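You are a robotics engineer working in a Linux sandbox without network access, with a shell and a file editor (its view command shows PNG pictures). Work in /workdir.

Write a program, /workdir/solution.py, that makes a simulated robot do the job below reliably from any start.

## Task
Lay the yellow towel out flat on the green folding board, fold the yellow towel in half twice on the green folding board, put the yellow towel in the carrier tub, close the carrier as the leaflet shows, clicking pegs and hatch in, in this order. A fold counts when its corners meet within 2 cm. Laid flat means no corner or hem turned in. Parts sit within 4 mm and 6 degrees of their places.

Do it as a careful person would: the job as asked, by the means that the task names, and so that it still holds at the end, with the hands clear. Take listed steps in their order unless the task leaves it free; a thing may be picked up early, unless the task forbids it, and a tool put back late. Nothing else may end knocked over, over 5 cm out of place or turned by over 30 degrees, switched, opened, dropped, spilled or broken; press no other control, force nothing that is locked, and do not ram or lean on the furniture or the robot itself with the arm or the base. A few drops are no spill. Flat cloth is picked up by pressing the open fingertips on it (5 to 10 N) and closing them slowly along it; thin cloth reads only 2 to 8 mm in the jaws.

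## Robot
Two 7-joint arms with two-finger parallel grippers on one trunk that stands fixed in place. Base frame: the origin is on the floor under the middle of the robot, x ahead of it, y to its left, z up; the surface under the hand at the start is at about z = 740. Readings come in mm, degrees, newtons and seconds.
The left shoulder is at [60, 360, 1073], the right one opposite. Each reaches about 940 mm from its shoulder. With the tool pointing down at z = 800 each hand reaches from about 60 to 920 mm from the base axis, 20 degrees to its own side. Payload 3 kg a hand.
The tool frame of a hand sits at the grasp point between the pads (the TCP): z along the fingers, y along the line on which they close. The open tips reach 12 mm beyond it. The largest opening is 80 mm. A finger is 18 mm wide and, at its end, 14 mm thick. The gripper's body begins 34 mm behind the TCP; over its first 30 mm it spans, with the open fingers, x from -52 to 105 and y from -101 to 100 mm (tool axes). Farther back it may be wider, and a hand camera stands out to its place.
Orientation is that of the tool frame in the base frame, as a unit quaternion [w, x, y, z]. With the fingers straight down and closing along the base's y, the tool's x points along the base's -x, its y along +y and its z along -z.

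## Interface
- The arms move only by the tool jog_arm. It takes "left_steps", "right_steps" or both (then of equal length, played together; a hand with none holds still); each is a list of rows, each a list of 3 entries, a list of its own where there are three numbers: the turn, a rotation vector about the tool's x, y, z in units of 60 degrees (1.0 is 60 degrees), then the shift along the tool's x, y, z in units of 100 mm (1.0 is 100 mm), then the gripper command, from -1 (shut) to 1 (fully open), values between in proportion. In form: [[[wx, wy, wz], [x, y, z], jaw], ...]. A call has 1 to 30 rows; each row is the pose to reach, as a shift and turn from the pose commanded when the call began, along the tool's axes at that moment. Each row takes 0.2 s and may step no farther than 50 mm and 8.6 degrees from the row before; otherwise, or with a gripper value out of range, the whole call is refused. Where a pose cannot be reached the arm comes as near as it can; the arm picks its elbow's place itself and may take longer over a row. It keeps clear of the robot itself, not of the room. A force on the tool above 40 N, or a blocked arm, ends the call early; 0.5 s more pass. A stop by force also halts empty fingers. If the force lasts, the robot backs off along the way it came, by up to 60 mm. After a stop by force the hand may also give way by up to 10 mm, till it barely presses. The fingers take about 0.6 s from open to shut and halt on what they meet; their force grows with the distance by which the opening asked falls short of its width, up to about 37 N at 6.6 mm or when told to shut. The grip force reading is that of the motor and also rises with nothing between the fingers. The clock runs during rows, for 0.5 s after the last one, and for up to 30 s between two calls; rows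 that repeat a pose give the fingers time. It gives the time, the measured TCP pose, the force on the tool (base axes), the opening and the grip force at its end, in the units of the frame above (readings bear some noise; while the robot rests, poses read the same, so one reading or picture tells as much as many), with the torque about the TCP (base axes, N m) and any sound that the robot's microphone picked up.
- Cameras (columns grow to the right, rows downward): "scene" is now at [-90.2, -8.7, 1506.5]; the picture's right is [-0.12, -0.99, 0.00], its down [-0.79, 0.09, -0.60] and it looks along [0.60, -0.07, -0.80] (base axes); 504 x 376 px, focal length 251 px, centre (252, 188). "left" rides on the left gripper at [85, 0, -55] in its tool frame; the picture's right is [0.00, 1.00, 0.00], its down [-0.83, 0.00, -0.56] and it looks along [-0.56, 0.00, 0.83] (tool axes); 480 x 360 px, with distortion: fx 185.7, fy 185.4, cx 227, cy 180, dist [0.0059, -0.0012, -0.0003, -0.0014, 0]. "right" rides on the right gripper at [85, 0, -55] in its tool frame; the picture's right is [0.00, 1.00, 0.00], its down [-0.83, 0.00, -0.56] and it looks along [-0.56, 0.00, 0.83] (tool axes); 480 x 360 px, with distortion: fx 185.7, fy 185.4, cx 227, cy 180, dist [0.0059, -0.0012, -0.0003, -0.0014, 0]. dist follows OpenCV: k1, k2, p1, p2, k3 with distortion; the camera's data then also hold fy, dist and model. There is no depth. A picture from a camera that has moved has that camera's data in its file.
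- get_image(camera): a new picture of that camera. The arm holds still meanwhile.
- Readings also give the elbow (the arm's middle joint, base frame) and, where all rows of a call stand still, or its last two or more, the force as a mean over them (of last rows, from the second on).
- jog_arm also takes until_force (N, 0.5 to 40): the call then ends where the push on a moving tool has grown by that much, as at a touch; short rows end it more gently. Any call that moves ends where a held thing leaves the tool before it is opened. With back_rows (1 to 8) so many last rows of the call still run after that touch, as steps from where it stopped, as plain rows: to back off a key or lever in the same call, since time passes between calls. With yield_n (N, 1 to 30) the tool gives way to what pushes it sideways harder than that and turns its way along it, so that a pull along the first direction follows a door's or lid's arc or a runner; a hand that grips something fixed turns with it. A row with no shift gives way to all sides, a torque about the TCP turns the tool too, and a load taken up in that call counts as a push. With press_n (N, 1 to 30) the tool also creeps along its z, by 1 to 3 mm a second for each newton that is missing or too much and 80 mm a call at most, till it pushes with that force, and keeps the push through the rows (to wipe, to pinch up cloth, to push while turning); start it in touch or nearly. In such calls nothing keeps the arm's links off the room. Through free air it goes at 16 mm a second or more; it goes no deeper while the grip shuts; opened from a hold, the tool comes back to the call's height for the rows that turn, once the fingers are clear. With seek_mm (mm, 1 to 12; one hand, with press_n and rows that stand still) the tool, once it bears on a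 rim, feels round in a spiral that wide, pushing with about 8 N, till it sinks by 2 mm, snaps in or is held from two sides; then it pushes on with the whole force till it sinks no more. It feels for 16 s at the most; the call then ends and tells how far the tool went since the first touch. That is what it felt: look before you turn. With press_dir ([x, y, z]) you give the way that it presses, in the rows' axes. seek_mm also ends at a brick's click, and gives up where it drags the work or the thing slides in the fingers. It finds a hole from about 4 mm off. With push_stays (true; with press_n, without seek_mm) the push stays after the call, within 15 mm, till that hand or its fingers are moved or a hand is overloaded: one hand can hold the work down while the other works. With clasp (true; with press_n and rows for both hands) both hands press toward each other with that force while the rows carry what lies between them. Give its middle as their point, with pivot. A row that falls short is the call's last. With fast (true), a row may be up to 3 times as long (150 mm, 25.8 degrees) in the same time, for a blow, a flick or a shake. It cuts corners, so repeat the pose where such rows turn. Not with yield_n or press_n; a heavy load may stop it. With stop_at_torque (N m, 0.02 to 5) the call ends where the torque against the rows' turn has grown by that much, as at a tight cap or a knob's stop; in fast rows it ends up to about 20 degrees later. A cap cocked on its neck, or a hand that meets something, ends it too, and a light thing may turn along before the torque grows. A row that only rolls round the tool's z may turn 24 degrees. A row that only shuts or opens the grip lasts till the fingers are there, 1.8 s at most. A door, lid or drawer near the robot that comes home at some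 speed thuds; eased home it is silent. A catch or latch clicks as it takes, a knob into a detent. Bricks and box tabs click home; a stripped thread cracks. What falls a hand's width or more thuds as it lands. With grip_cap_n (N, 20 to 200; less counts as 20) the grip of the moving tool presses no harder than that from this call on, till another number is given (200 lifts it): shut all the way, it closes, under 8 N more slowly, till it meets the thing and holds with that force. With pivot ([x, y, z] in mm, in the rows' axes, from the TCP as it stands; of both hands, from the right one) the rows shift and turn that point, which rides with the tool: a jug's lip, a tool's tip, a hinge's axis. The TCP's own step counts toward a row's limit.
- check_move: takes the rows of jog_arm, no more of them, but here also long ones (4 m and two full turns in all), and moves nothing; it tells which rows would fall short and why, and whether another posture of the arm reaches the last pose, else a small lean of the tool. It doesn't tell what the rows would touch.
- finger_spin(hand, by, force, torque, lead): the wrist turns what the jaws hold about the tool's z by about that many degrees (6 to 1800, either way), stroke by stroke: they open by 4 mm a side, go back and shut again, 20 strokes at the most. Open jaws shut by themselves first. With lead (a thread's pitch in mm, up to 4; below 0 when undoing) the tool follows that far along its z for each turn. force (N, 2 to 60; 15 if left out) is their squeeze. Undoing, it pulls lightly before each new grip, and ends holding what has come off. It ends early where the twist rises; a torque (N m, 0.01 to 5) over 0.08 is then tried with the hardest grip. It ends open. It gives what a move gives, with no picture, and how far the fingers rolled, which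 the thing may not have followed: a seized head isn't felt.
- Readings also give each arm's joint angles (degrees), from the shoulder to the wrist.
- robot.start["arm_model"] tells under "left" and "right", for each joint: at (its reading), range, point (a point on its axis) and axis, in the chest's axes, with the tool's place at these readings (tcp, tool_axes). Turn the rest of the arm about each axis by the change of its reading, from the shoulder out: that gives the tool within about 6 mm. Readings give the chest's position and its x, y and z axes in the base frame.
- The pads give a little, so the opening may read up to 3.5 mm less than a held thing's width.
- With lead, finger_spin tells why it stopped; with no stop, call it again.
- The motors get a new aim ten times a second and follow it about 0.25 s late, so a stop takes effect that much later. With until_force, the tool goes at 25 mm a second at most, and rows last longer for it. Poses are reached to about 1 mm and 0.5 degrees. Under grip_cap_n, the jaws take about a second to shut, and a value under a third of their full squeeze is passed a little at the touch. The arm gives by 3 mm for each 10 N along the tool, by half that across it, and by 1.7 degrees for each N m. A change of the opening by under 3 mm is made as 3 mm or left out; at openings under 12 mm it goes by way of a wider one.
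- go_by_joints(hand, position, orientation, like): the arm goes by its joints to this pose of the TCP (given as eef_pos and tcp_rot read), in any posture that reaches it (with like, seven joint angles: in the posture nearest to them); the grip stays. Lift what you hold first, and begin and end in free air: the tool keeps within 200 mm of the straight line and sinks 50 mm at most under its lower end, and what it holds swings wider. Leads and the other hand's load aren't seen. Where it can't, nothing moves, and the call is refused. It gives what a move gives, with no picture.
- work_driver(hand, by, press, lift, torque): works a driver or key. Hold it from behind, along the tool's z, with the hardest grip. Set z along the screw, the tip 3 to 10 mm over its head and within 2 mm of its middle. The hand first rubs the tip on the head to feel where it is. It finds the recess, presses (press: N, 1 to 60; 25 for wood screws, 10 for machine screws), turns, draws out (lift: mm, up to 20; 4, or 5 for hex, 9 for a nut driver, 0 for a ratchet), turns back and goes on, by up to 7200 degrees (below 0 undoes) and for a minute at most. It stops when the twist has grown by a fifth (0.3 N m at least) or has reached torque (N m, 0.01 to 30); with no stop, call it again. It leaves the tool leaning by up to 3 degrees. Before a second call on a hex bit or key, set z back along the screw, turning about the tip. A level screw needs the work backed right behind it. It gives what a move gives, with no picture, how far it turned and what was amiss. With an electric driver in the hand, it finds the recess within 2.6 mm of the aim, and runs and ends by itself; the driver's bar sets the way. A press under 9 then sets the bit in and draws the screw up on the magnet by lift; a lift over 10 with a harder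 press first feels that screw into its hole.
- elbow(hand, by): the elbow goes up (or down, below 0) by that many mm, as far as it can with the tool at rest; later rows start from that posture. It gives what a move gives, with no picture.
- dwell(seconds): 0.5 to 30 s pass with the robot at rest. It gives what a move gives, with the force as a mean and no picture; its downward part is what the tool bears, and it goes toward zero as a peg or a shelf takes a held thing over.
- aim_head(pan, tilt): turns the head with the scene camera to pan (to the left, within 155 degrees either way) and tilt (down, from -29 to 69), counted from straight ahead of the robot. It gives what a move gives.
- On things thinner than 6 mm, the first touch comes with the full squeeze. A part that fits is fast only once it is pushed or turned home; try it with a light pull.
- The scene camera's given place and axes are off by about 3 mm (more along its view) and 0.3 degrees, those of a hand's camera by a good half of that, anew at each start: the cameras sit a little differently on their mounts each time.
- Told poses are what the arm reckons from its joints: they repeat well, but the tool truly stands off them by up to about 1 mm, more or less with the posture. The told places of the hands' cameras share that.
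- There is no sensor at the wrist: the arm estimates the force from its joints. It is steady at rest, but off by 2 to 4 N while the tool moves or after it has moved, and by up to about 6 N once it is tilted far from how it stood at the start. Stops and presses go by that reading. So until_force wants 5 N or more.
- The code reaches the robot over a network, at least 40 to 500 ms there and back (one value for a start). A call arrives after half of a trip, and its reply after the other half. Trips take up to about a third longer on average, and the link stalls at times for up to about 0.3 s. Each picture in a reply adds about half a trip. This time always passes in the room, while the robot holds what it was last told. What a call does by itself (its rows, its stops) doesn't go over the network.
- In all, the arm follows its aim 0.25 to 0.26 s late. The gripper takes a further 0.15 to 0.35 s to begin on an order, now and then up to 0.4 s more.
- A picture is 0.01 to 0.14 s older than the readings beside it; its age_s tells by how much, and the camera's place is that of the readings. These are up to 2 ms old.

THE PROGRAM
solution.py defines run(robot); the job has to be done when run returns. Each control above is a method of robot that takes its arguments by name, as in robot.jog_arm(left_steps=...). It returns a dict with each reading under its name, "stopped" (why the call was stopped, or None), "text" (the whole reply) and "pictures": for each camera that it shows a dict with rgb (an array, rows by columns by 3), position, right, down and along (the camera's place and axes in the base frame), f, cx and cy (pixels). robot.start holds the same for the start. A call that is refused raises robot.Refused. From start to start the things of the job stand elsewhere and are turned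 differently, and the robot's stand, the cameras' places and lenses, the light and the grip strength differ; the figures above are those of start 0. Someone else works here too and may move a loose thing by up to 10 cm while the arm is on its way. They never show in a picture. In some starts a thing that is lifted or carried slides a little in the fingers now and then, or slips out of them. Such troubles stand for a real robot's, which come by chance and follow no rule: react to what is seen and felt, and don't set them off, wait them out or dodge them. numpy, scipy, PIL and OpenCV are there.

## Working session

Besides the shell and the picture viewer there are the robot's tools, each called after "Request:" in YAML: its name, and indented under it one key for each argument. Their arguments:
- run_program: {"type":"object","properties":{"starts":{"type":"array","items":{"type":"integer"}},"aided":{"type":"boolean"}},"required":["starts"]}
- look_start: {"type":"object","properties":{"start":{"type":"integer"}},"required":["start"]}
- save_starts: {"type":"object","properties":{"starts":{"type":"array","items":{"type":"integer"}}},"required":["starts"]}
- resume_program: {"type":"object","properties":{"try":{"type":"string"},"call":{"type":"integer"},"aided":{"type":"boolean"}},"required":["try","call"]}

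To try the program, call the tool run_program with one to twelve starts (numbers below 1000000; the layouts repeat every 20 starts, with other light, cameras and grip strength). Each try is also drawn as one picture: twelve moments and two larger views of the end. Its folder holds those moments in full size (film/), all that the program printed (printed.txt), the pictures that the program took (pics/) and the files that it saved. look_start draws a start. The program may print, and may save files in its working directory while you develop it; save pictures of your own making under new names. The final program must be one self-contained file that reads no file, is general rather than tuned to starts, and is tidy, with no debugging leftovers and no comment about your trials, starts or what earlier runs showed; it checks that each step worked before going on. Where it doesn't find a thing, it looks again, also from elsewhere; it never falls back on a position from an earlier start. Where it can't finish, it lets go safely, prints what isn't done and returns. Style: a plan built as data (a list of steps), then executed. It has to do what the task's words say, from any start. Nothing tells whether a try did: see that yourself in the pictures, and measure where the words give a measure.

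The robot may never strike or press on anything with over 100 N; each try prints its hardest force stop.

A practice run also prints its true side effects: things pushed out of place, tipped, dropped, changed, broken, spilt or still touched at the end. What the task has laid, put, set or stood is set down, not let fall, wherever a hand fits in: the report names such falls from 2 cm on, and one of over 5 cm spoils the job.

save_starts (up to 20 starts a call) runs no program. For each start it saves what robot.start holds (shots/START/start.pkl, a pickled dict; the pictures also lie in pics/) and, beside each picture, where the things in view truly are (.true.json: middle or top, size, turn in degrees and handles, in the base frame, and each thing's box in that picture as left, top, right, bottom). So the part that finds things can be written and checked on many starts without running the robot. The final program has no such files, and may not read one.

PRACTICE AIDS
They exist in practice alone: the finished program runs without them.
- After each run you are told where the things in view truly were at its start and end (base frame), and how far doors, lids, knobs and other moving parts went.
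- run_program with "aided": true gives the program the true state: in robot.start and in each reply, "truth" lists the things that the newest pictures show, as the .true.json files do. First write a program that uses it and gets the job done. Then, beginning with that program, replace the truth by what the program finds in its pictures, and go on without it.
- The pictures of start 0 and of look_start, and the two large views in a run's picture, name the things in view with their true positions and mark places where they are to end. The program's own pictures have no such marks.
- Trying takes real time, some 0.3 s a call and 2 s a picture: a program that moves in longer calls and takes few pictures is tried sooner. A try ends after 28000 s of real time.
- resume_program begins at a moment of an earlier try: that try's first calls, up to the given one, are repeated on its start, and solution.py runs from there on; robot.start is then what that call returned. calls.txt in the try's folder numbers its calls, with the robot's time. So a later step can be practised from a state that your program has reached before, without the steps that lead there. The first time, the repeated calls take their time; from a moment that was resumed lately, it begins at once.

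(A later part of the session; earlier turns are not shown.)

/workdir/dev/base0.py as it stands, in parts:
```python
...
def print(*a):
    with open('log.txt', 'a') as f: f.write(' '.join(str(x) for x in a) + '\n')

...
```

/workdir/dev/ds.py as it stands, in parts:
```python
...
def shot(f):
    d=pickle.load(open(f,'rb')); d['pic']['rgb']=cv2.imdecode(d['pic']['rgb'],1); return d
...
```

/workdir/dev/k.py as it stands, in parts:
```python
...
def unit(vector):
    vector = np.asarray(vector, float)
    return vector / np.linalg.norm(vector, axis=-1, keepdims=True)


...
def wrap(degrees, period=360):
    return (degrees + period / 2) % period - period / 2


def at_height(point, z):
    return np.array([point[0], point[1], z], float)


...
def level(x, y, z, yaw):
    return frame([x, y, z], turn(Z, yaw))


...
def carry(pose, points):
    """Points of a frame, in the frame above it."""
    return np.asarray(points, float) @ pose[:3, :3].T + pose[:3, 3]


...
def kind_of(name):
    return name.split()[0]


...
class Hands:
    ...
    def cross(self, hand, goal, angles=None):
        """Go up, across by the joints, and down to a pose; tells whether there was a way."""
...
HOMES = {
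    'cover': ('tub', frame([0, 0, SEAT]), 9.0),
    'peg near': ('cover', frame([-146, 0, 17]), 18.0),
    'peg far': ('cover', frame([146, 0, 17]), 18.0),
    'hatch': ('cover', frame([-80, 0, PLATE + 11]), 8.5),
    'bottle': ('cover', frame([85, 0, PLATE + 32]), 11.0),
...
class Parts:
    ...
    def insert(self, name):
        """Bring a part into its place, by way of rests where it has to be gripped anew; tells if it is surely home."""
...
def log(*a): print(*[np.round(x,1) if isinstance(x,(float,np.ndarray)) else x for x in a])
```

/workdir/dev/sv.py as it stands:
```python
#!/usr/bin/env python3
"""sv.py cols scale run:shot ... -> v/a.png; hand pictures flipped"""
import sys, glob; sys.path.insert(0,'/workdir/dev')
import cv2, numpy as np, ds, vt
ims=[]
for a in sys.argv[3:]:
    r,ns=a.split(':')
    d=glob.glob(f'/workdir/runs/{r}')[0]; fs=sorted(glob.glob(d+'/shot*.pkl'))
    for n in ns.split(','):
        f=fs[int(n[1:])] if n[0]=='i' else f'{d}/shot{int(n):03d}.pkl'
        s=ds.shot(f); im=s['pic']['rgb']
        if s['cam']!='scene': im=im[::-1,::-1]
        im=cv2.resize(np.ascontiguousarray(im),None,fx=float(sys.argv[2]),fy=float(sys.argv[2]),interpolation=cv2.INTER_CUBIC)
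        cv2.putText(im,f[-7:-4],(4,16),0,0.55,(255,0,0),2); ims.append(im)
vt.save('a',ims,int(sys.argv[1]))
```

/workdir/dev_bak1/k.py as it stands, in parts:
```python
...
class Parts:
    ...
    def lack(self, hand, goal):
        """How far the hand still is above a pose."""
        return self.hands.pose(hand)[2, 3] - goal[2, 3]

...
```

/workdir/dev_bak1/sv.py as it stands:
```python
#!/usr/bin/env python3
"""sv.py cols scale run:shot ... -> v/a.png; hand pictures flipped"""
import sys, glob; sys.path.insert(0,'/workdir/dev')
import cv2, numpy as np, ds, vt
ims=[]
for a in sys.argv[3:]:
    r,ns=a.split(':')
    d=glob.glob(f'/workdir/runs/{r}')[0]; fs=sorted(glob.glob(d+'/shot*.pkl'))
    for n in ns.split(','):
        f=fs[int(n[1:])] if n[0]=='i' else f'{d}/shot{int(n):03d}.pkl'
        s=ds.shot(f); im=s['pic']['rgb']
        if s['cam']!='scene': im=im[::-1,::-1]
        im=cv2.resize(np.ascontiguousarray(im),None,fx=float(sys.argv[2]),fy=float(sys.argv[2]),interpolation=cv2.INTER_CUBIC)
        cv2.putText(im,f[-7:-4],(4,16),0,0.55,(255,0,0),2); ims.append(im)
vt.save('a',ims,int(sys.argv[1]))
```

```bash
cd /workdir/runs; awk '/^#321 /{p=1} p' 037_start56/log.txt | grep -v picture | sed -e "s/, 'press_dir.*//" | cut -c1-150 | tail -n +18 | head -110
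```

```text
#337 t721 jog r [684.3,-350.3,901.2] F [2,-1,0] op 18.8 g 41 J [-2,25,3,110,-2,44,-51]  
#338 t723 go_ r [420.4,233.7,981.7] F [1,-1,1] op 18.8 g 40 J [54,31,6,88,-4,61,-83]  
#339 t724 jog r [421.3,232.5,914.4] F [-1,-2,0] op 18.8 g 41 J [53,35,6,92,-5,53,-82]  
#341 t728 jog r [420.5,233.4,890.9] F [0,-1,0] op 18.8 g 41 J [53,37,7,92,-5,51,-82]  {'until_force': 7}
    | stopped in row 15 (right hand): the force on the tool changed by as much as was asked; the commanded pose now lies on the row's line, as far alo
LACK [-0.1,0.4,7.4] [0.4,-1.1,0.4] [13.,7.,24.]
#342 t746 jog r [416.3,238.4,886.1] F [-5,-7,10] op 18.8 g 41 J [53,38,8,91,-7,52,-81]  {'press_n': 12
    | the right tool went since the first touch: [-4.4, 4.5, -4.7]
PUSH 12 {'seek_mm': 7} [-4.3,5.4,2.6]
#343 t748 jog r [416.5,238.7,886.1] F [-6,-8,11] op 18.8 g 41 J [53,38,8,91,-7,52,-81]  {'press_n': 10
PUSH 10 {} [-4.1,5.7,2.6]
#344 t750 jog r [416.6,238.8,886.1] F [-5,-6,14] op 18.8 g 41 J [53,38,8,91,-7,52,-81]  {'press_n': 14
PUSH 14 {} [-4.,5.8,2.6]
#345 t752 jog r [416.6,238.8,886.1] F [-6,-8,17] op 18.8 g 41 J [53,38,8,91,-7,52,-81]  {'press_n': 18
PUSH 18 {} [-4.,5.8,2.6]
#346 t755 jog r [416.7,238.6,886.4] F [0,0,0] op 39.8 g 0 J [53,38,8,91,-7,52,-81]  
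#347 t758 jog r [417.7,238.9,940.9] F [2,-2,-2] op 39.8 g 0 J [52,34,9,89,-7,58,-81]  
#348 t759 jog r [420.2,233.,927.6] F [0,-1,-1] op 0.0 g 32 J [51,34,9,91,-6,55,-82]  
#349 t762 jog r [421.4,233.6,900.7] F [2,-1,1] op 0.0 g 32 J [51,37,9,92,-6,52,-82]  {'until_force': 7}
    | stopped in row 11 (right hand): the force on the tool changed by as much as was asked; the commanded pose now lies on the row's line, as far alo
#350 t764 jog r [421.5,233.7,900.4] F [0,-3,14] op 0.0 g 32 J [51,37,9,92,-6,52,-82]  {'press_n': 14
PUSH 14 {} [0.9,0.7,3.4]
#351 t766 jog r [421.1,233.5,899.4] F [-3,-9,22] op 0.0 g 33 J [51,37,9,92,-6,52,-82]  {'press_n': 22
    | heard: snap
PUSH 22 {} [0.5,0.5,2.4]
#352 t769 jog r [421.2,233.7,899.4] F [-4,-10,30] op 0.0 g 32 J [51,37,9,92,-6,51,-82]  {'press_n': 30
PUSH 30 {} [0.6,0.7,2.4]
#353 t770 jog r [420.1,232.2,924.3] F [2,-2,0] op 0.0 g 32 J [51,34,9,91,-7,55,-81]  
== stand the bottle in the cover 353
#354 t772 jog r [419.9,232.4,924.6] F [2,-2,0] op 80.0 g 0 J [51,34,9,91,-7,55,-81]  
#355 t773 jog r [420.,232.9,958.5] F [2,-1,0] op 80.0 g 0 J [51,32,10,90,-6,59,-81]  
#356 t776 go_ r [716.9,-146.7,902.] F [2,-1,0] op 80.0 g 0 J [25,36,-8,93,6,52,14]  
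#357 t777 jog r [717.4,-147.7,851.6] F [1,-2,-1] op 80.0 g 0 J [25,40,-8,93,7,47,14]  
PLAN bottle direct inf best 4.7 right [481.9,-86.3,773.] take z [2,0,-10] 0.0 put z [0,0,-10] 0.0 w 75 80.0
#359 t781 jog r [716.6,-148.1,918.1] F [2,-2,-1] op 80.0 g 0 J [25,34,-8,93,6,53,15]  
#360 t782 go_ r [729.6,-153.4,906.8] F [0,0,-1] op 80.0 g 0 J [27,34,-10,98,4,40,18]  
#361 t783 jog r [730.2,-153.6,838.7] F [0,-1,0] op 80.0 g 0 J [26,40,-9,98,5,34,18]  
CORR bottle [0.5,-0.2,0.] 0.0 91.8
#363 t785 jog r [731.1,-153.8,838.5] F [1,-1,0] op 80.0 g 0 J [26,41,-9,98,5,34,18]  
#364 t787 jog r [730.8,-153.9,800.2] F [0,0,-1] op 80.0 g 0 J [25,45,-8,97,5,30,18]  {'until_force': 12}
#365 t789 jog r [730.5,-154.,774.3] F [0,-1,1] op 80.0 g 0 J [25,48,-8,96,5,28,18]  {'until_force': 10}
#366 t791 jog r [730.4,-154.,774.3] F [0,-1,1] op 72.0 g 40 J [25,48,-8,96,5,28,18]  
#367 t793 jog r [729.9,-152.9,818.] F [0,-2,-2] op 72.0 g 40 J [26,43,-9,98,5,32,18]  
#368 t794 jog r [729.5,-153.7,919.6] F [0,-1,-1] op 72.0 g 40 J [26,32,-10,99,3,41,19]  
#369 t799 go_ r [479.5,-81.2,898.] F [1,-1,0] op 72.0 g 40 J [18,9,15,136,-4,35,-172]  
#370 t801 jog r [479.2,-81.5,829.9] F [1,-1,0] op 72.0 g 40 J [19,18,13,136,-10,26,-169]  
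#371 t804 jog r [479.7,-81.1,791.2] F [2,-1,1] op 72.0 g 40 J [20,24,11,135,-12,21,-167]  {'until_force': 7}
    | stopped in row 14 (right hand): the force on the tool changed by as much as was asked; the commanded pose now lies on the row's line, as far alo
#372 t806 jog r [479.7,-81.2,791.2] F [1,-1,0] op 80.0 g 0 J [20,24,11,135,-12,21,-167]  
#373 t808 jog r [479.2,-81.2,855.4] F [1,-1,-1] op 80.0 g 0 J [17,15,16,137,-8,29,-170]  
#374 t810 jog r [478.8,-81.6,923.1] F [1,-2,-2] op 80.0 g 0 J [15,6,18,136,-2,38,-174]  
#375 t815 go_ r [494.1,-86.,901.5] F [1,-2,0] op 80.0 g 0 J [34,16,-5,122,12,58,22]  
#376 t816 jog r [494.6,-86.2,867.7] F [1,-1,1] op 80.0 g 0 J [34,20,-4,123,12,54,21]  
PLAN bottle direct 0.2 best 0.2 left home take z [-3,5,-8] 0.1 put z [-8,3,-6] 0.1 w 34.0 54.0
#378 t820 jog r [494.7,-86.1,902.1] F [0,0,-2] op 80.0 g 0 J [34,16,-4,123,11,57,22]  
#379 t822 go_ r [578.9,-592.2,985.9] F [3,0,-1] op 80.0 g 0 J [-20,13,-6,113,7,62,10]  
#380 t825 go_ r [160.5,-960.1,1079.4] F [1,0,-2] op 80.0 g 0 J [-75,10,-6,104,1,66,-2]  
#381 t827 jog l [159.9,959.6,1079.7] F [1,0,1] op 79.7 g 0 J [-75,10,-6,104,1,66,-1]  
#382 t831 go_ l [539.8,232.9,1002.5] F [1,0,1] op 79.7 g 0 J [16,16,-4,106,8,92,9]  
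PLAN bottle direct 0.2 best 0.2 left home take z [-3,5,-8] 0.1 put z [-8,3,-6] 0.1 w 34.0 54.0
#384 t836 go_ l [502.2,-118.3,903.3] F [0,1,1] op 79.7 g 0 J [51,55,-2,56,-5,103,-11]  
#385 t837 jog l [502.2,-118.3,835.3] F [-1,0,0] op 79.7 g 0 J [50,61,-2,56,-5,97,-11]  
CORR bottle [-0.9,-0.5,0.] 1.1 81.5
#387 t838 jog l [501.8,-119.5,835.5] F [-1,0,0] op 53.7 g 0 J [51,60,-2,57,-6,96,-11]  
#388 t841 jog l [494.4,-105.6,798.1] F [0,2,2] op 53.7 g 0 J [50,60,-2,64,-6,91,-11]  {'until_force': 12}
#389 t843 jog l [489.4,-97.4,772.6] F [1,2,2] op 53.7 g 0 J [50,60,-2,67,-6,87,-10]  {'until_force': 10}
#390 t845 jog l [489.7,-97.7,773.1] F [0,1,2] op 32.8 g 40 J [50,60,-2,67,-6,87,-10]  
#391 t847 jog l [490.2,-97.7,817.9] F [0,2,1] op 32.8 g 40 J [50,55,-1,69,-6,90,-11]  
#392 t849 jog l [489.7,-97.8,919.9] F [0,0,0] op 32.8 g 40 J [50,47,-1,68,-6,99,-12]  
#393 t854 go_ l [579.3,232.9,980.3] F [0,2,1] op 32.8 g 41 J [17,41,-2,74,-3,120,-185]  
#394 t855 jog l [579.7,232.4,962.8] F [3,2,1] op 32.8 g 40 J [17,42,-2,74,-3,118,-186]  
#396 t861 jog l [578.8,232.4,922.1] F [1,2,1] op 32.8 g 40 J [18,45,-3,76,-3,114,-185]  {'until_force': 7}
    | stopped in row 24 (left hand): the force on the tool changed by as much as was asked; the commanded pose now lies on the row's line, as far alon
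LACK [-0.3,-0.2,9.1] [1.3,1.5,0.9] [23.,0.,33.]
#397 t879 jog l [576.9,226.8,911.6] F [9,-1,7] op 32.8 g 40 J [16,45,-1,78,-2,112,-182]  {'press_n': 12
    | the left tool went since the first touch: [-2.3, -6.2, 0.1]
PUSH 12 {'seek_mm': 7} [-2.2,-5.8,-1.4]
#398 t882 jog l [576.9,227.,911.5] F [1,1,0] op 53.8 g 0 J [16,45,-1,78,-2,112,-182]  
#399 t884 jog l [605.7,217.,960.2] F [-1,2,0] op 53.8 g 0 J [16,50,0,61,-2,124,-182]  
#400 t885 jog l [605.6,217.1,960.1] F [-1,2,0] op 79.8 g 0 J [16,50,0,61,-2,124,-182]  
#401 t890 go_ l [591.7,232.7,1009.8] F [1,1,2] op 79.8 g 0 J [18,13,-6,108,5,75,10]  
#402 t891 jog l [590.9,232.8,992.] F [2,1,3] op 79.8 g 0 J [18,14,-6,110,5,73,10]  
CHECK bottle [-5.,-6.9,0.] 87.8 
#404 t893 go_ l [533.8,235.3,1003.1] F [2,1,0] op 79.8 g 0 J [17,15,-6,108,8,91,9]  
TROUBLE Trouble('the bottle is not in its place') 
== stand the bottle in the cover 405
#406 t895 go_ l [586.9,225.3,992.9] F [1,1,-1] op 79.8 g 0 J [18,14,-5,110,5,73,10]  
PLAN bottle direct 0.0 best 0.0 right home take z [0,0,-10] 0.0 put z [0,0,-10] 0.0 w 34.0 54.0
#408 t903 go_ l [160.9,959.9,1080.] F [-1,0,1] op 79.8 g 0 J [-75,10,-6,104,1,66,-2]  
#409 t906 go_ r [724.8,-513.6,1030.3] F [1,-1,0] op 80.0 g 0 J [-23,30,9,82,8,74,36]  
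#410 t909 go_ r [526.8,209.7,1003.] F [0,0,0] op 80.0 g 0 J [28,49,25,61,15,81,73]  
#412 t912 go_ r [725.2,-512.4,1030.7] F [0,-2,0] op 80.0 g 0 J [-23,30,9,83,9,74,35]  
#413 t916 go_ r [161.1,-960.2,1079.8] F [-1,-2,1] op 80.0 g 0 J [-74,10,-7,104,1,66,-1]  
#415 t920 go_ l [548.9,229.9,1045.9] F [1,1,0] op 79.8 g 0 J [7,2,7,117,3,74,12] like [19, 2, -5, 117, 4, 74, 12] 
#417 t924 go_ l [160.7,959.6,1080.3] F [0,0,-1] op 79.8 g 0 J [-72,10,-8,104,1,66,-2]  
#418 t928 go_ r [724.6,-512.6,1030.3] F [2,-1,0] op 80.0 g 0 J [-24,30,10,83,8,73,36]  
#419 t930 go_ r [523.9,210.5,1002.3] F [-1,-1,-2] op 80.0 g 0 J [28,49,26,62,14,81,73]  
#421 t933 go_ r [724.3,-509.9,1030.5] F [1,-1,0] op 80.0 g 0 J [-23,29,10,83,8,74,36]  
#422 t936 go_ r [158.5,-958.3,1080.2] F [0,1,1] op 80.0 g 0 J [-74,10,-7,105,1,66,-2]  
#423 t940 go_ l [548.9,229.9,1046.] F [0,2,0] op 79.8 g 0 J [12,2,2,117,4,74,12]  
#425 t944 go_ l [159.4,960.,1080.4] F [0,0,0] op 79.8 g 0 J [-73,10,-8,104,1,66,-2]  
#426 t946 go_ r [725.1,-507.8,1030.5] F [0,-2,-1] op 80.0 g 0 J [-23,29,9,83,8,73,36]  
#427 t948 go_ r [524.9,214.4,1002.8] F [0,-3,0] op 80.0 g 0 J [29,49,25,60,15,82,73]  
PLAN bottle direct 0.0 best 0.0 right home take z [0,0,-10] 0.0 put z [0,0,-10] 0.0 w 34.0 54.0
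#429 t957 go_ r [573.8,225.5,995.2] F [0,0,0] op 80.0 g 0 J [48,51,1,52,-1,77,-39]  
#430 t958 jog r [573.6,225.2,978.2] F [0,-1,0] op 80.0 g 0 J [48,51,1,54,-1,75,-39]  
CORR bottle [3.5,-0.6,0.] 0.0 86.9
#432 t959 jog r [577.5,225.2,977.4] F [1,-1,1] op 54.0 g 0 J [48,53,1,51,-1,76,-40]  
#433 t962 jog r [577.3,225.3,939.2] F [1,-1,0] op 54.0 g 0 J [48,54,1,55,-1,71,-39]  {'until_force': 12}
#434 t963 jog r [577.1,224.9,912.9] F [2,-1,0] op 54.0 g 0 J [48,55,2,57,-1,68,-39]  {'until_force': 10}
```

```bash
cd /workdir/dev; cat ds.py | head -40; cat > t50.py <<'EOF'
import sys, glob, re; sys.path.insert(0,'/workdir/dev')
import numpy as np, ds
from k import *
NAMES = {'cover': 'carrier cover', 'peg': 'cover peg', 'hatch': 'feeding hatch', 'bottle': 'drinking bottle'}
def vec(s): return np.array([float(x) for x in s.strip('[]').split(',')])
rows=[]
for d in sorted(glob.glob('/workdir/runs/'+sys.argv[1]+'*')):
    L=open(d+'/log.txt').read().split('\n'); name=None
    for i,l in enumerate(L):
        if l.startswith('CORR'): name=l.split(' [')[0][5:]
        if l.startswith('LACK') and name!='cover':
            j=max(k for k in range(i) if ' picture ' in L[k]); n=int(L[j].split()[0][1:])
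            jj=max(k for k in range(i) if ' jog ' in L[k]); pos=vec(L[jj].split()[4]); lack=vec(l.split()[1]); reach=pos-lack
            s=ds.shot(f'{d}/shot{n:03d}.pkl'); h=s['cam']; told=np.array(s['reading'][h+'_eef_pos'])
            w,x,y,z=s['reading'][h+'_tcp_rot']; R=Rotation.from_quat([x,y,z,w]).as_matrix()
            T=s['truth']; c=[t for t in T if t['name']=='carrier cover' and 'centre' in t]
            p=[t for t in T if t['name']==NAMES[kind_of(name)] and 'centre' in t]
            if not c or not p: print(d[-11:],name,'no truth',lack); continue
            p=min(p,key=lambda t:np.linalg.norm(np.array(t['centre'])-told)); c=c[0]
            yaw=c.get('yaw',c.get('turn'))+90; yaw=wrap(yaw,180)
            hole=carry(level(*c['centre'][:2],0,yaw),HOMES[name][1][:3,3])
            part=np.array(p['centre'])
            off=(part-told+pos-hole)[:2]
            yy=unit(at_height(R[:,1],0)); xx=np.cross(yy,Z)
            f=lambda v: np.round([v[:2]@xx[:2],v[:2]@yy[:2]],1)
            print(d[-11:],f'{name:9}',h[0],n,'lack',f'{lack[2]:5.1f}','true off',f(off),f'{np.linalg.norm(off):.1f}','servo',f(lack),'part-tool',f(part-told),'reach-hole',f(reach-hole),'toolz',np.round(R[2,2],2), {k:v for k,v in p.items() if k in('tilt','tilt_deg','lean')})
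EOF
python3 t50.py 037
```

```text
import glob, pickle, cv2, numpy as np
KINDS='scene survL survR leaflet towel tub peg1 peg2 bottle hatch cover1 cover2'.split()
def shot(f):
    d=pickle.load(open(f,'rb')); d['pic']['rgb']=cv2.imdecode(d['pic']['rgb'],1); return d
def dataset():
    for r in sorted(glob.glob('/workdir/runs/01[23]_start*')):
        yield int(r.split('start')[1]), dict(zip(KINDS,[shot(f) for f in sorted(glob.glob(r+'/shot*.pkl'))]))
def truth(D,name):
    out=[]
    for d in D.values():
        for x in d['truth'] or []:
            if x['name']==name and 'centre' in x and all(np.hypot(*np.subtract(x['centre'],y['centre'])[:2])>5 for y in out): out.append(x)
    return out
def hand_pose(d):
    import k
    h=d['cam']; r=d['reading']; w,x,y,z=r[h+'_tcp_rot']
    return k.frame(r[h+'_eef_pos'],k.Rotation.from_quat([x,y,z,w]).as_matrix()), r[h+'_opening']
037_start45 peg near  l 287 lack   1.9 true off [0.4 0.9] 1.0 servo [-0.6 -0.5] part-tool [-3.3 -0.2] reach-hole [4.3 1.6] toolz -0.94 {'tilt': 0}
037_start47 peg near  l 237 lack   6.0 true off [-0.3  0.2] 0.4 servo [-0.3  0.5] part-tool [-5.4 -0.1] reach-hole [ 5.4 -0.2] toolz -0.94 {'tilt': 0}
037_start47 peg far   l 279 lack   1.2 true off [-1.  -0.2] 1.0 servo [ 1.6 -0.1] part-tool [-4.8  0.7] reach-hole [ 2.2 -0.8] toolz -0.94 {'tilt': 1}
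037_start48 peg near  l 250 lack  13.4 true off [ 1.4 -0.7] 1.6 servo [-0.9 -0.7] part-tool [-2.7 -0.6] reach-hole [5.  0.6] toolz -0.98 {'tilt': 0}
037_start49 peg near  l 300 lack   2.9 true off [ 0.2 -0.5] 0.5 servo [-0.   0.1] part-tool [-4.3  0.2] reach-hole [ 4.5 -0.8] toolz -0.98 {'tilt': 1}
037_start49 peg far   l 351 lack  18.0 true off [-2.  -1.8] 2.7 servo [0.1 0.3] part-tool [-5.2  0. ] reach-hole [ 3.1 -2.1] toolz -0.94 {'tilt': 1}
037_start49 hatch     r 375 lack   8.3 true off [3.7 0.6] 3.7 servo [0.4 0. ] part-tool [1.6 0.3] reach-hole [1.7 0.3] toolz -1.0 {'tilt': 0}
037_start49 bottle    l 410 lack   9.0 true off [-1.6  1.6] 2.3 servo [-0.4 -1.1] part-tool [-1.9 -0. ] reach-hole [0.6 2.7] toolz -0.26 {'tilt': 7}
037_start52 peg near  l 220 lack  18.4 true off [-3.5  1.4] 3.8 servo [-0.6 -0.1] part-tool [-7.8  0.3] reach-hole [4.9 1.2] toolz -0.94 {'tilt': 2}
037_start52 peg far   l 277 lack  17.8 true off [-2.6 -0.3] 2.6 servo [0.5 0.1] part-tool [-5.8 -0.3] reach-hole [ 2.7 -0. ] toolz -0.94 {'tilt': 2}
037_start52 hatch     r 302 lack  11.9 true off [-1.4 -2.4] 2.7 servo [ 0.1 -0.6] part-tool [-0.7 -0.2] reach-hole [-0.7 -1.6] toolz -0.86 {'tilt': 1}
037_start52 hatch     r 332 lack   6.7 true off [-1.  -1.4] 1.7 servo [0.3 0.3] part-tool [-0.4 -0.4] reach-hole [-0.8 -1.3] toolz -0.86 {'tilt': 1}
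037_start55 peg near  r 241 lack  18.9 true off [-5.9  8.2] 10.1 servo [-0.2 -0.3] part-tool [-2.7  1. ] reach-hole [-3.   7.5] toolz -0.94 {'tilt': 3}
037_start55 peg far   l 292 lack   2.4 true off [-1.4  1.5] 2.1 servo [-0.2  0.4] part-tool [-5.2  0.2] reach-hole [4.  0.9] toolz -0.94 {'tilt': 0}
037_start55 hatch     r 329 lack   3.4 true off [1.3 0.6] 1.5 servo [ 0.5 -0.5] part-tool [ 1.6 -0.6] reach-hole [-0.7  1.7] toolz -1.0 {'tilt': 0}
037_start55 bottle    l 385 lack  -0.7 true off [-0.2  1. ] 1.0 servo [-0.2  0.6] part-tool [0.3 0.2] reach-hole [-0.3  0.2] toolz -0.57 {'tilt': 0}
037_start56 peg near  r 260 lack   1.1 true off [-0.1  0.2] 0.2 servo [0.5 0.7] part-tool [-5.2  0.4] reach-hole [ 4.6 -0.9] toolz -0.94 {'tilt': 0}
037_start56 peg far   l 303 lack   0.8 true off [-1.  0.] 1.0 servo [ 0.6 -0. ] part-tool [-4.1  0.4] reach-hole [ 2.5 -0.4] toolz -0.94 {'tilt': 0}
037_start56 hatch     r 340 lack   7.4 true off [ 2.6 -0.5] 2.6 servo [ 0.3 -0.3] part-tool [1.3 0.4] reach-hole [ 0.9 -0.6] toolz -1.0 {'tilt': 0}
037_start56 bottle    l 395 lack   9.1 true off [2.3 1.9] 3.0 servo [0.2 0.3] part-tool [ 0.9 -0.3] reach-hole [1.2 2. ] toolz -0.57 {'tilt': 1}
037_start56 bottle    r 440 lack  51.1 true off [ 56.4 161.2] 170.8 servo [-0.8 -0.6] part-tool [2.9 0.2] reach-hole [ 54.3 161.6] toolz -1.0 {'tilt': 0}
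037_start57 peg near  l 278 lack  20.0 true off [-4.5  0.1] 4.5 servo [-0.1 -0.2] part-tool [-7.2 -0.1] reach-hole [2.8 0.4] toolz -0.98 {'tilt': 3}
037_start57 peg far   l 320 lack   2.5 true off [-0.9  0. ] 0.9 servo [ 0.4 -1.4] part-tool [-5.   0.3] reach-hole [3.7 1.1] toolz -0.94 {'tilt': 0}
037_start57 hatch     r 345 lack   2.8 true off [ 0.7 -0.8] 1.1 servo [-0.4 -0.6] part-tool [ 1.9 -0.7] reach-hole [-0.8  0.4] toolz -1.0 {'tilt': 0}
037_start57 bottle    l 423 lack  -1.8 true off [ 0.5 -1.4] 1.5 servo [-0.1  0.4] part-tool [ 0.2 -0.5] reach-hole [ 0.4 -1.4] toolz -0.57 {'tilt': 0}
037_start58 peg near  l 237 lack   8.8 true off [-0.5  3. ] 3.0 servo [-0.1  0.1] part-tool [-2.7  0.5] reach-hole [2.3 2.4] toolz -0.98 {'tilt': 0}
037_start58 peg far   l 284 lack   1.0 true off [-0.3 -0.1] 0.3 servo [-0.2 -0.2] part-tool [-4.5 -0.8] reach-hole [4.4 0.9] toolz -0.94 {'tilt': 2}
037_start58 hatch     r 330 lack   8.2 true off [2.4 1.6] 2.9 servo [0.5 0.8] part-tool [ 2.3 -0. ] reach-hole [-0.4  0.8] toolz -0.97 {'tilt': 0}
037_start58 bottle    l 365 lack  -1.2 true off [-0.4  0.7] 0.8 servo [-0.6 -0.2] part-tool [0.5 0.4] reach-hole [-0.3  0.5] toolz -0.42 {'tilt': 0}
```

```bash
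cd /workdir; python3 dev/sv.py 3 1.1 037_start56:260,303,340,395 037_start52:220,302 037_start49:351,410 037_start55:241
```

```text
(no output)
```

View /workdir/v/a.png

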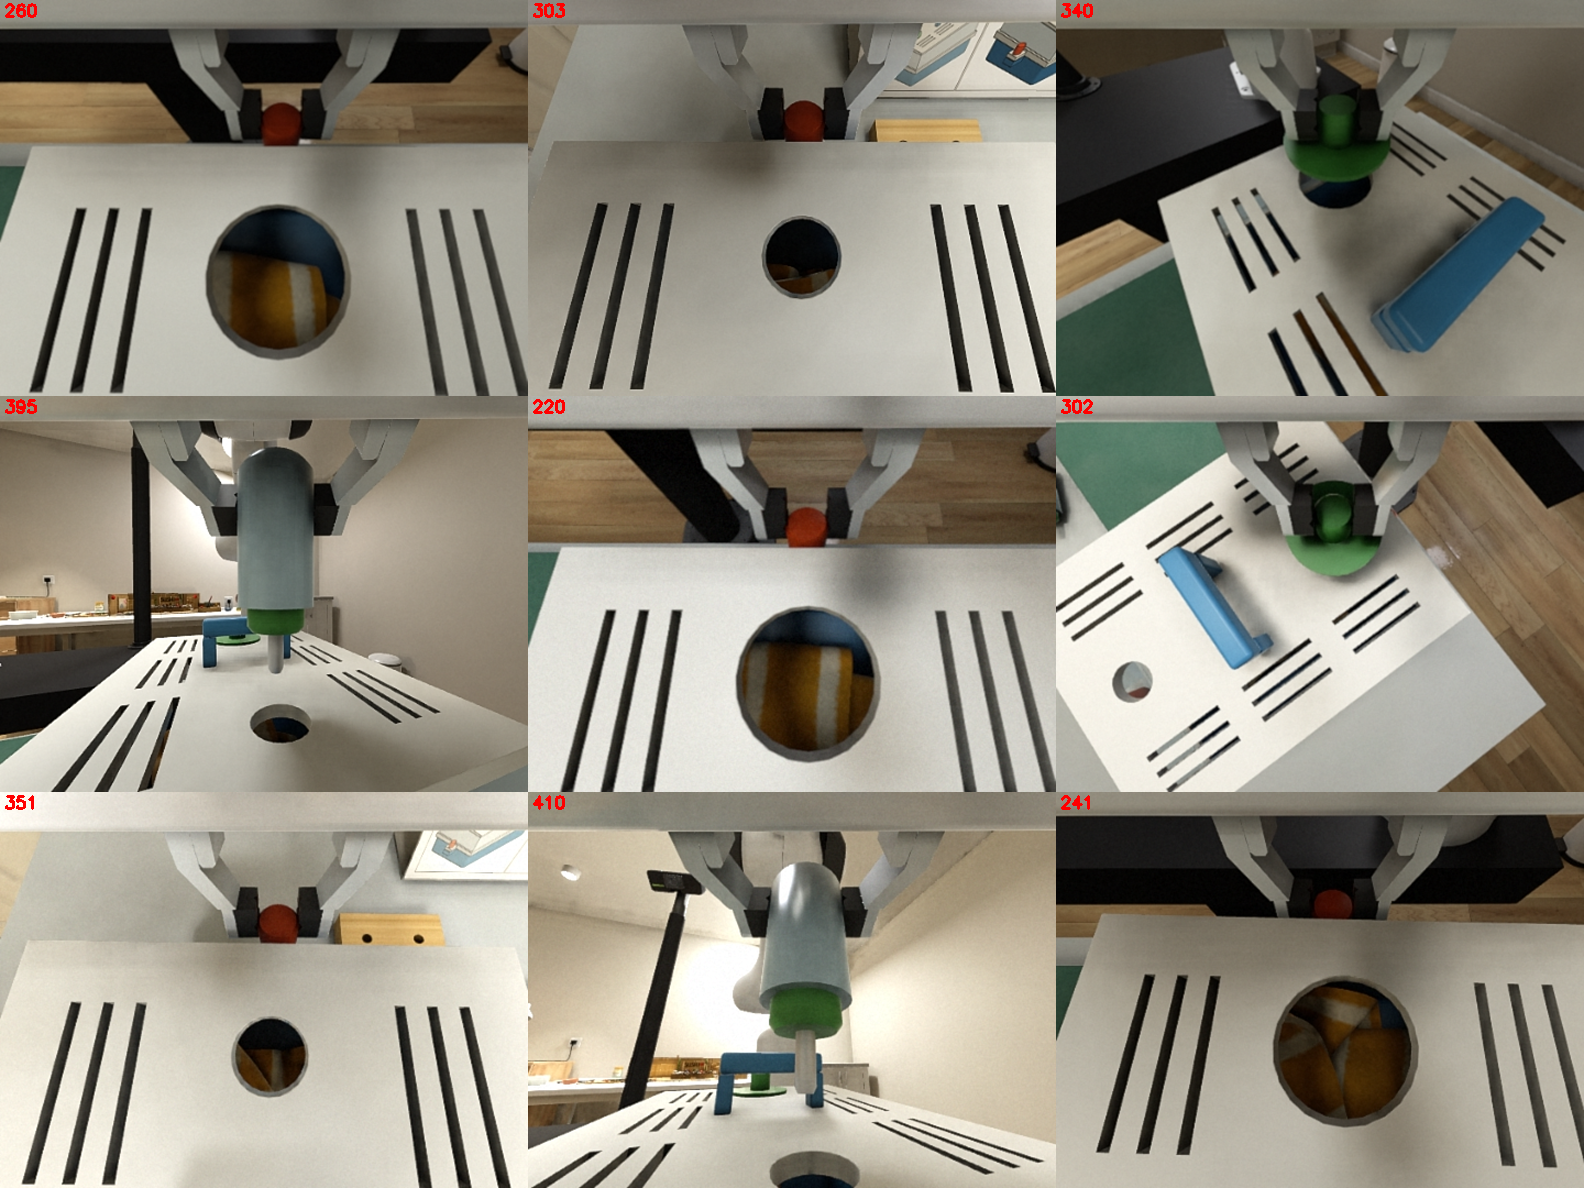

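```bash
cd /workdir/runs; for s in 45 47 49 52 55 57 58; do echo "=== $s"; awk '/== set the cover/{p=1} p' 037_start$s/log.txt | grep -e '^==' -e LACK -e PUSH -e heard -e TROUBLE -e CHECK -e 'first touch' -e 'CORR' | sed -e 's/    | //' -e 's/the \(left\|right\) tool went since the first touch/went/' -e "s/{'seek_mm': 7}/seek/" -e 's/ {}//' -e 's/^LACK \([^ ]*\) .*/LACK \1/' -e "s/Trouble//" -e 's/^== \(click the\|set the\|stand the\) /\n== /' | cut -c1-110 | tr '\n' ';' | sed 's/;;/\n/g'; echo; done
```

```text
=== 45
;== cover on the tub 185;CORR cover [-0.1,0.4,0.] 0.1 95.6;TROUBLE ('the right hand was stopped in row 7 (right hand): the held thing left the tool; the commanded pose i
== cover on the tub 197;CORR cover [0.4,0.8,0.] 0.1 96.1;CORR cover [0.4,0.8,0.] 0.2 91.6;LACK [0.1,0.,-0.1];CHECK cover [0.2,0.,0.] 97.8 
== near peg in 239;CORR peg near [-0.7,-0.2,0.] 0.4 91.1;CORR peg near [-0.3,0.,0.] 0.0 82.5;LACK [0.6,0.5,1.9];PUSH 10 [0.6,0.4,1.6];heard: snap;PUSH 14 [0.4,0.9,0.7]
== far peg in 292;TROUBLE ('there is no way to take the peg far to its place') 
== far peg in 316;TROUBLE ('there is no way to take the peg far to its place') 
== far peg in 321;TROUBLE ('there is no way to take the peg far to its place') 
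== far peg in 326;TROUBLE ('there is no way to take the peg far to its place') ;
=== 47
;== cover on the tub 157;CORR cover [1.4,-0.6,0.] 0.0 95.6;CORR cover [-0.7,-0.5,0.] 0.1 94.3;LACK [0.3,0.2,0.1];CHECK cover [-1.5,0.4,0.] 96.9 
== near peg in 196;CORR peg near [1.1,-0.5,0.] 0.4 87.4;CORR peg near [0.7,-0.,0.] 0.0 92.0;LACK [0.3,-0.5,6.];heard: snap;PUSH 10 [0.9,-0.4,0.1]
== far peg in 241;CORR peg far [2.,1.5,0.] 4.6 87.6;CORR peg far [-0.2,0.,0.] 0.0 92.4;LACK [1.6,-0.1,1.2];heard: snap;PUSH 10 [2.1,-0.1,0.]
== hatch in 283;CORR hatch [-13.,2.,0.] 0.0 86.5;TROUBLE ("the left hand was stopped in row 6 (left hand): the force on the tool changed by as much as was aske
== hatch in 303;CORR hatch [0.4,0.6,0.] 17.9 82.6;TROUBLE ('the hatch has moved') 
== hatch in 315;CORR hatch [1.,0.6,0.] 0.1 82.6;TROUBLE ("the left hand was stopped in row 5 (left hand): the force on the tool changed by as much as was aske
== hatch in 329;CORR hatch [0.3,0.5,0.] 0.0 83.3;TROUBLE ("the left hand was stopped in row 6 (left hand): the force on the tool changed by as much as was aske;
=== 49
;== cover on the tub 210;CORR cover [0.3,-0.7,0.] 0.0 85.3;LACK [0.7,-0.8,2.5];TROUBLE ('the cover does not go in') 
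== cover on the tub 234;CORR cover [0.3,-0.4,0.] 0.1 85.9;LACK [1.7,0.,1.6];CHECK cover [-0.1,0.8,0.] 98.2 
== near peg in 256;CORR peg near [0.5,-2.,0.] 1.2 84.0;CORR peg near [-1.5,-0.1,0.] 0.0 78.2;LACK [0.,-0.1,2.9];PUSH 10 [0.1,-0.2,2.5];PUSH 14 [0.3,-0.3,1.4];PUSH 18 [0.4,-0.3,1.2];PUSH 14 [0.6,0.3,1.4];heard: snap;PUSH 22 [-0.1,1.,-0.1];heard: pop;heard: snap;PUSH 14 [0.1,-0.8,-0.1]
== far peg in 315;CORR peg far [0.1,-0.3,0.] 0.2 89.7;CORR peg far [0.3,0.,0.] 0.0 95.3;LACK [0.1,0.3,18.];went: [0.5, -2.7, -18.2];heard: snap;PUSH 12 seek [0.5,-2.6,-0.2]
== hatch in 355;CORR hatch [-0.6,-1.3,-0.] 0.0 92.0;LACK [-0.3,0.2,8.3];went: [3.0, 0.2, -4.6];PUSH 12 seek [3.6,0.2,2.8];PUSH 10 [3.7,0.,2.7];PUSH 14 [3.8,0.1,2.6];PUSH 18 [4.,0.3,2.6];PUSH 14 [0.9,0.6,2.5];heard: snap;PUSH 22 [0.7,0.5,1.3]
== bottle in the cover 387;CORR bottle [0.9,-2.3,0.] 1.1 85.8;LACK [0.7,0.9,9.];went: [-2.1, 0.0, -8.5];PUSH 12 seek [-1.6,0.1,0.6];CHECK bottle [-2.7,-1.4,0.] 84.3 ;== take the hands away 418;
=== 52
;== cover on the tub 157;CORR cover [0.3,0.,0.] 0.1 91.8;LACK [0.6,0.4,0.1];CHECK cover [-0.1,-0.6,0.] 99.1 
== near peg in 182;CORR peg near [0.6,-0.7,0.] 0.2 93.4;CORR peg near [0.3,0.,0.] 0.0 90.2;LACK [0.6,0.1,18.4];went: [-2.8, 1.5, -17.7];heard: snap;PUSH 12 seek [-2.4,1.6,0.4]
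== far peg in 224;CORR peg far [-12.,45.5,0.] 6.0 75.8;TROUBLE ('the peg far has moved') 
== far peg in 234;CORR peg far [13.9,10.,0.] 90.2 85.5;TROUBLE ('the peg far has moved') 
== far peg in 243;CORR peg far [0.3,-0.1,0.] 0.0 91.3;CORR peg far [0.1,0.,0.] 0.0 87.9;LACK [0.5,0.1,17.8];went: [2.2, 1.2, -17.9];heard: snap;PUSH 12 seek [2.2,1.,-0.1]
== hatch in 281;CORR hatch [1.,0.2,0.] 0.0 80.0;LACK [-0.5,0.3,11.9];went: [-0.7, -2.0, -6.1];PUSH 12 seek [-0.8,-1.7,5.8];TROUBLE ('the hatch does not go in') 
== hatch in 312;CORR hatch [1.,-0.2,0.] 0.0 80.8;LACK [0.1,-0.4,6.7];went: [-2.7, -2.4, -0.1];PUSH 12 seek [-2.4,-2.5,3.];PUSH 10 [-2.6,-2.7,3.];PUSH 14 [-2.7,-2.7,2.9];PUSH 18 [-2.7,-2.6,2.8];PUSH 14 [-0.2,0.2,3.1];heard: snap;PUSH 22 [0.2,0.1,2.4];PUSH 30 [0.2,0.2,2.4]
== bottle in the cover 345;CORR bottle [-1.2,-3.5,0.] 0.2 84.3;TROUBLE ("the left hand was stopped in row 6 (left hand): the force on the tool changed by as much as was aske
== bottle in the cover 362;CORR bottle [-1.9,-3.7,0.] 2.1 84.5;TROUBLE ("the left hand was stopped in row 6 (left hand): the force on the tool changed by as much as was aske
== bottle in the cover 375;CORR bottle [-1.2,-2.6,0.] 1.6 84.5;TROUBLE ("the left hand was stopped in row 6 (left hand): the force on the tool changed by as much as was aske
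== bottle in the cover 388;CORR bottle [-1.5,-3.1,0.] 1.9 84.6;TROUBLE ("the left hand was stopped in row 6 (left hand): the force on the tool changed by as much as was aske;
=== 55
;== cover on the tub 179;CORR cover [0.7,0.7,0.] 0.2 85.9;LACK [0.8,-0.3,0.7];CHECK cover [0.5,-0.7,0.] 98.6 
== near peg in 200;CORR peg near [-0.3,1.,0.] 1.4 84.4;CORR peg near [-2.,-0.,0.] 0.0 84.9;LACK [0.2,0.3,18.9];went: [-5.0, 4.5, -18.0];heard: snap;PUSH 12 seek [-4.6,4.8,0.6]
== far peg in 245;CORR peg far [86.,39.6,0.] 110.7 73.7;TROUBLE ('the peg far has moved') 
== far peg in 258;CORR peg far [0.7,1.1,0.] 0.9 78.9;CORR peg far [-0.4,0.,0.] 0.0 92.6;LACK [-0.2,0.4,2.4];PUSH 10 [-0.,0.3,2.];heard: snap;PUSH 14 [-0.2,0.5,0.8]
== hatch in 297;CORR hatch [0.1,-0.9,0.] 132.2 92.4;TROUBLE ('the hatch has moved') 
== hatch in 310;CORR hatch [0.,-0.5,0.] 0.1 92.9;LACK [-0.1,0.7,3.4];PUSH 10 [0.1,0.8,3.1];PUSH 14 [0.2,1.,3.1];PUSH 18 [0.3,1.2,2.9];PUSH 14 [0.2,0.2,4.4];heard: snap;PUSH 22 [0.7,0.4,3.4];PUSH 30 [0.7,0.7,3.4]
== bottle in the cover 341;CORR bottle [1.,2.7,0.] 0.2 89.1;CORR bottle [1.2,1.,0.] 0.3 80.0;LACK [0.,-0.6,-0.7];CHECK bottle [-2.,-0.4,0.] 86.5 ;== take the hands away 391;
=== 57
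;== cover on the tub 213;CORR cover [-0.5,2.4,0.] 0.1 90.2;LACK [0.8,0.1,0.2];CHECK cover [0.8,-0.,0.] 96.9 
== near peg in 238;CORR peg near [-0.1,0.1,0.] 0.7 85.0;CORR peg near [-0.1,-0.,0.] 0.0 75.3;LACK [0.1,0.2,20.];went: [-3.0, 0.4, -19.5];heard: snap;PUSH 12 seek [-2.7,0.4,0.6]
== far peg in 282;TROUBLE ('the left hand finds no way to [635.   6. 844.]') 
== far peg in 284;TROUBLE ('the left hand finds no way to [635.   6. 844.]') 
== far peg in 285;CORR peg far [0.1,-0.1,0.] 0.7 90.8;CORR peg far [-0.4,-0.1,0.] 0.0 93.7;LACK [0.4,-1.4,2.5];PUSH 10 [0.9,-1.2,2.1];heard: snap;PUSH 14 [0.6,-1.3,1.2]
== hatch in 325;CORR hatch [0.4,-1.1,0.] 0.0 92.9;LACK [0.6,0.4,2.8];PUSH 10 [0.9,0.7,2.6];PUSH 14 [0.8,0.8,2.5];PUSH 18 [0.9,0.9,2.5];PUSH 14 [0.2,0.4,2.8];PUSH 22 [0.4,0.8,2.8];heard: snap;PUSH 30 [0.2,0.5,1.9]
== bottle in the cover 357;CORR bottle [-0.4,1.6,0.] 0.5 71.9;heard: thud;TROUBLE ('the right hand was stopped (right hand): the held thing left the tool; the commanded pose is now the
== bottle in the cover 378;CORR bottle [0.1,-1.5,0.] 0.0 90.2;CORR bottle [-1.2,2.,0.] 0.2 83.5;LACK [0.2,-0.4,-1.8];CHECK bottle [-3.4,0.5,0.] 89.1 ;== take the hands away 429;
=== 58
;== cover on the tub 173;CORR cover [2.2,0.,0.] 0.3 91.2;LACK [0.4,0.2,-0.1];CHECK cover [1.,-0.4,0.] 96.1 
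== near peg in 198;CORR peg near [-0.3,0.3,0.] 0.7 83.6;CORR peg near [0.1,0.,0.] 0.0 71.4;LACK [0.1,-0.1,8.8];PUSH 10 [0.,0.8,6.5];PUSH 14 [0.,0.8,6.8];PUSH 18 [0.,0.8,6.8];heard: snap;PUSH 14 [-0.4,1.1,0.7]
== far peg in 247;CORR peg far [-0.3,0.1,0.] 1.9 91.2;CORR peg far [0.2,0.,0.] 0.0 90.5;heard: snap;LACK [-0.2,-0.2,1.]
== hatch in 287;CORR hatch [-1.3,-0.7,0.] 49.8 91.6;TROUBLE ('the hatch has moved') 
== hatch in 300;CORR hatch [-0.8,-0.7,0.] 54.7 91.6;TROUBLE ('the hatch has moved') 
== hatch in 311;CORR hatch [-0.8,-1.1,0.] 0.0 91.5;LACK [-0.6,0.7,8.2];went: [-1.8, -3.5, -6.4];PUSH 12 seek [-2.2,-3.2,1.9];PUSH 10 [-2.,-2.5,1.7];PUSH 14 [-1.8,-2.3,1.6];PUSH 18 [-1.8,-2.1,1.5];PUSH 14 [0.3,0.1,2.1];heard: snap;PUSH 22 [0.3,0.2,1.4]
== bottle in the cover 342;CORR bottle [2.5,0.2,0.] 0.7 90.4;LACK [0.4,0.5,-1.2];CHECK bottle [-2.2,-0.2,0.] 87.4 ;== take the hands away 372;
```

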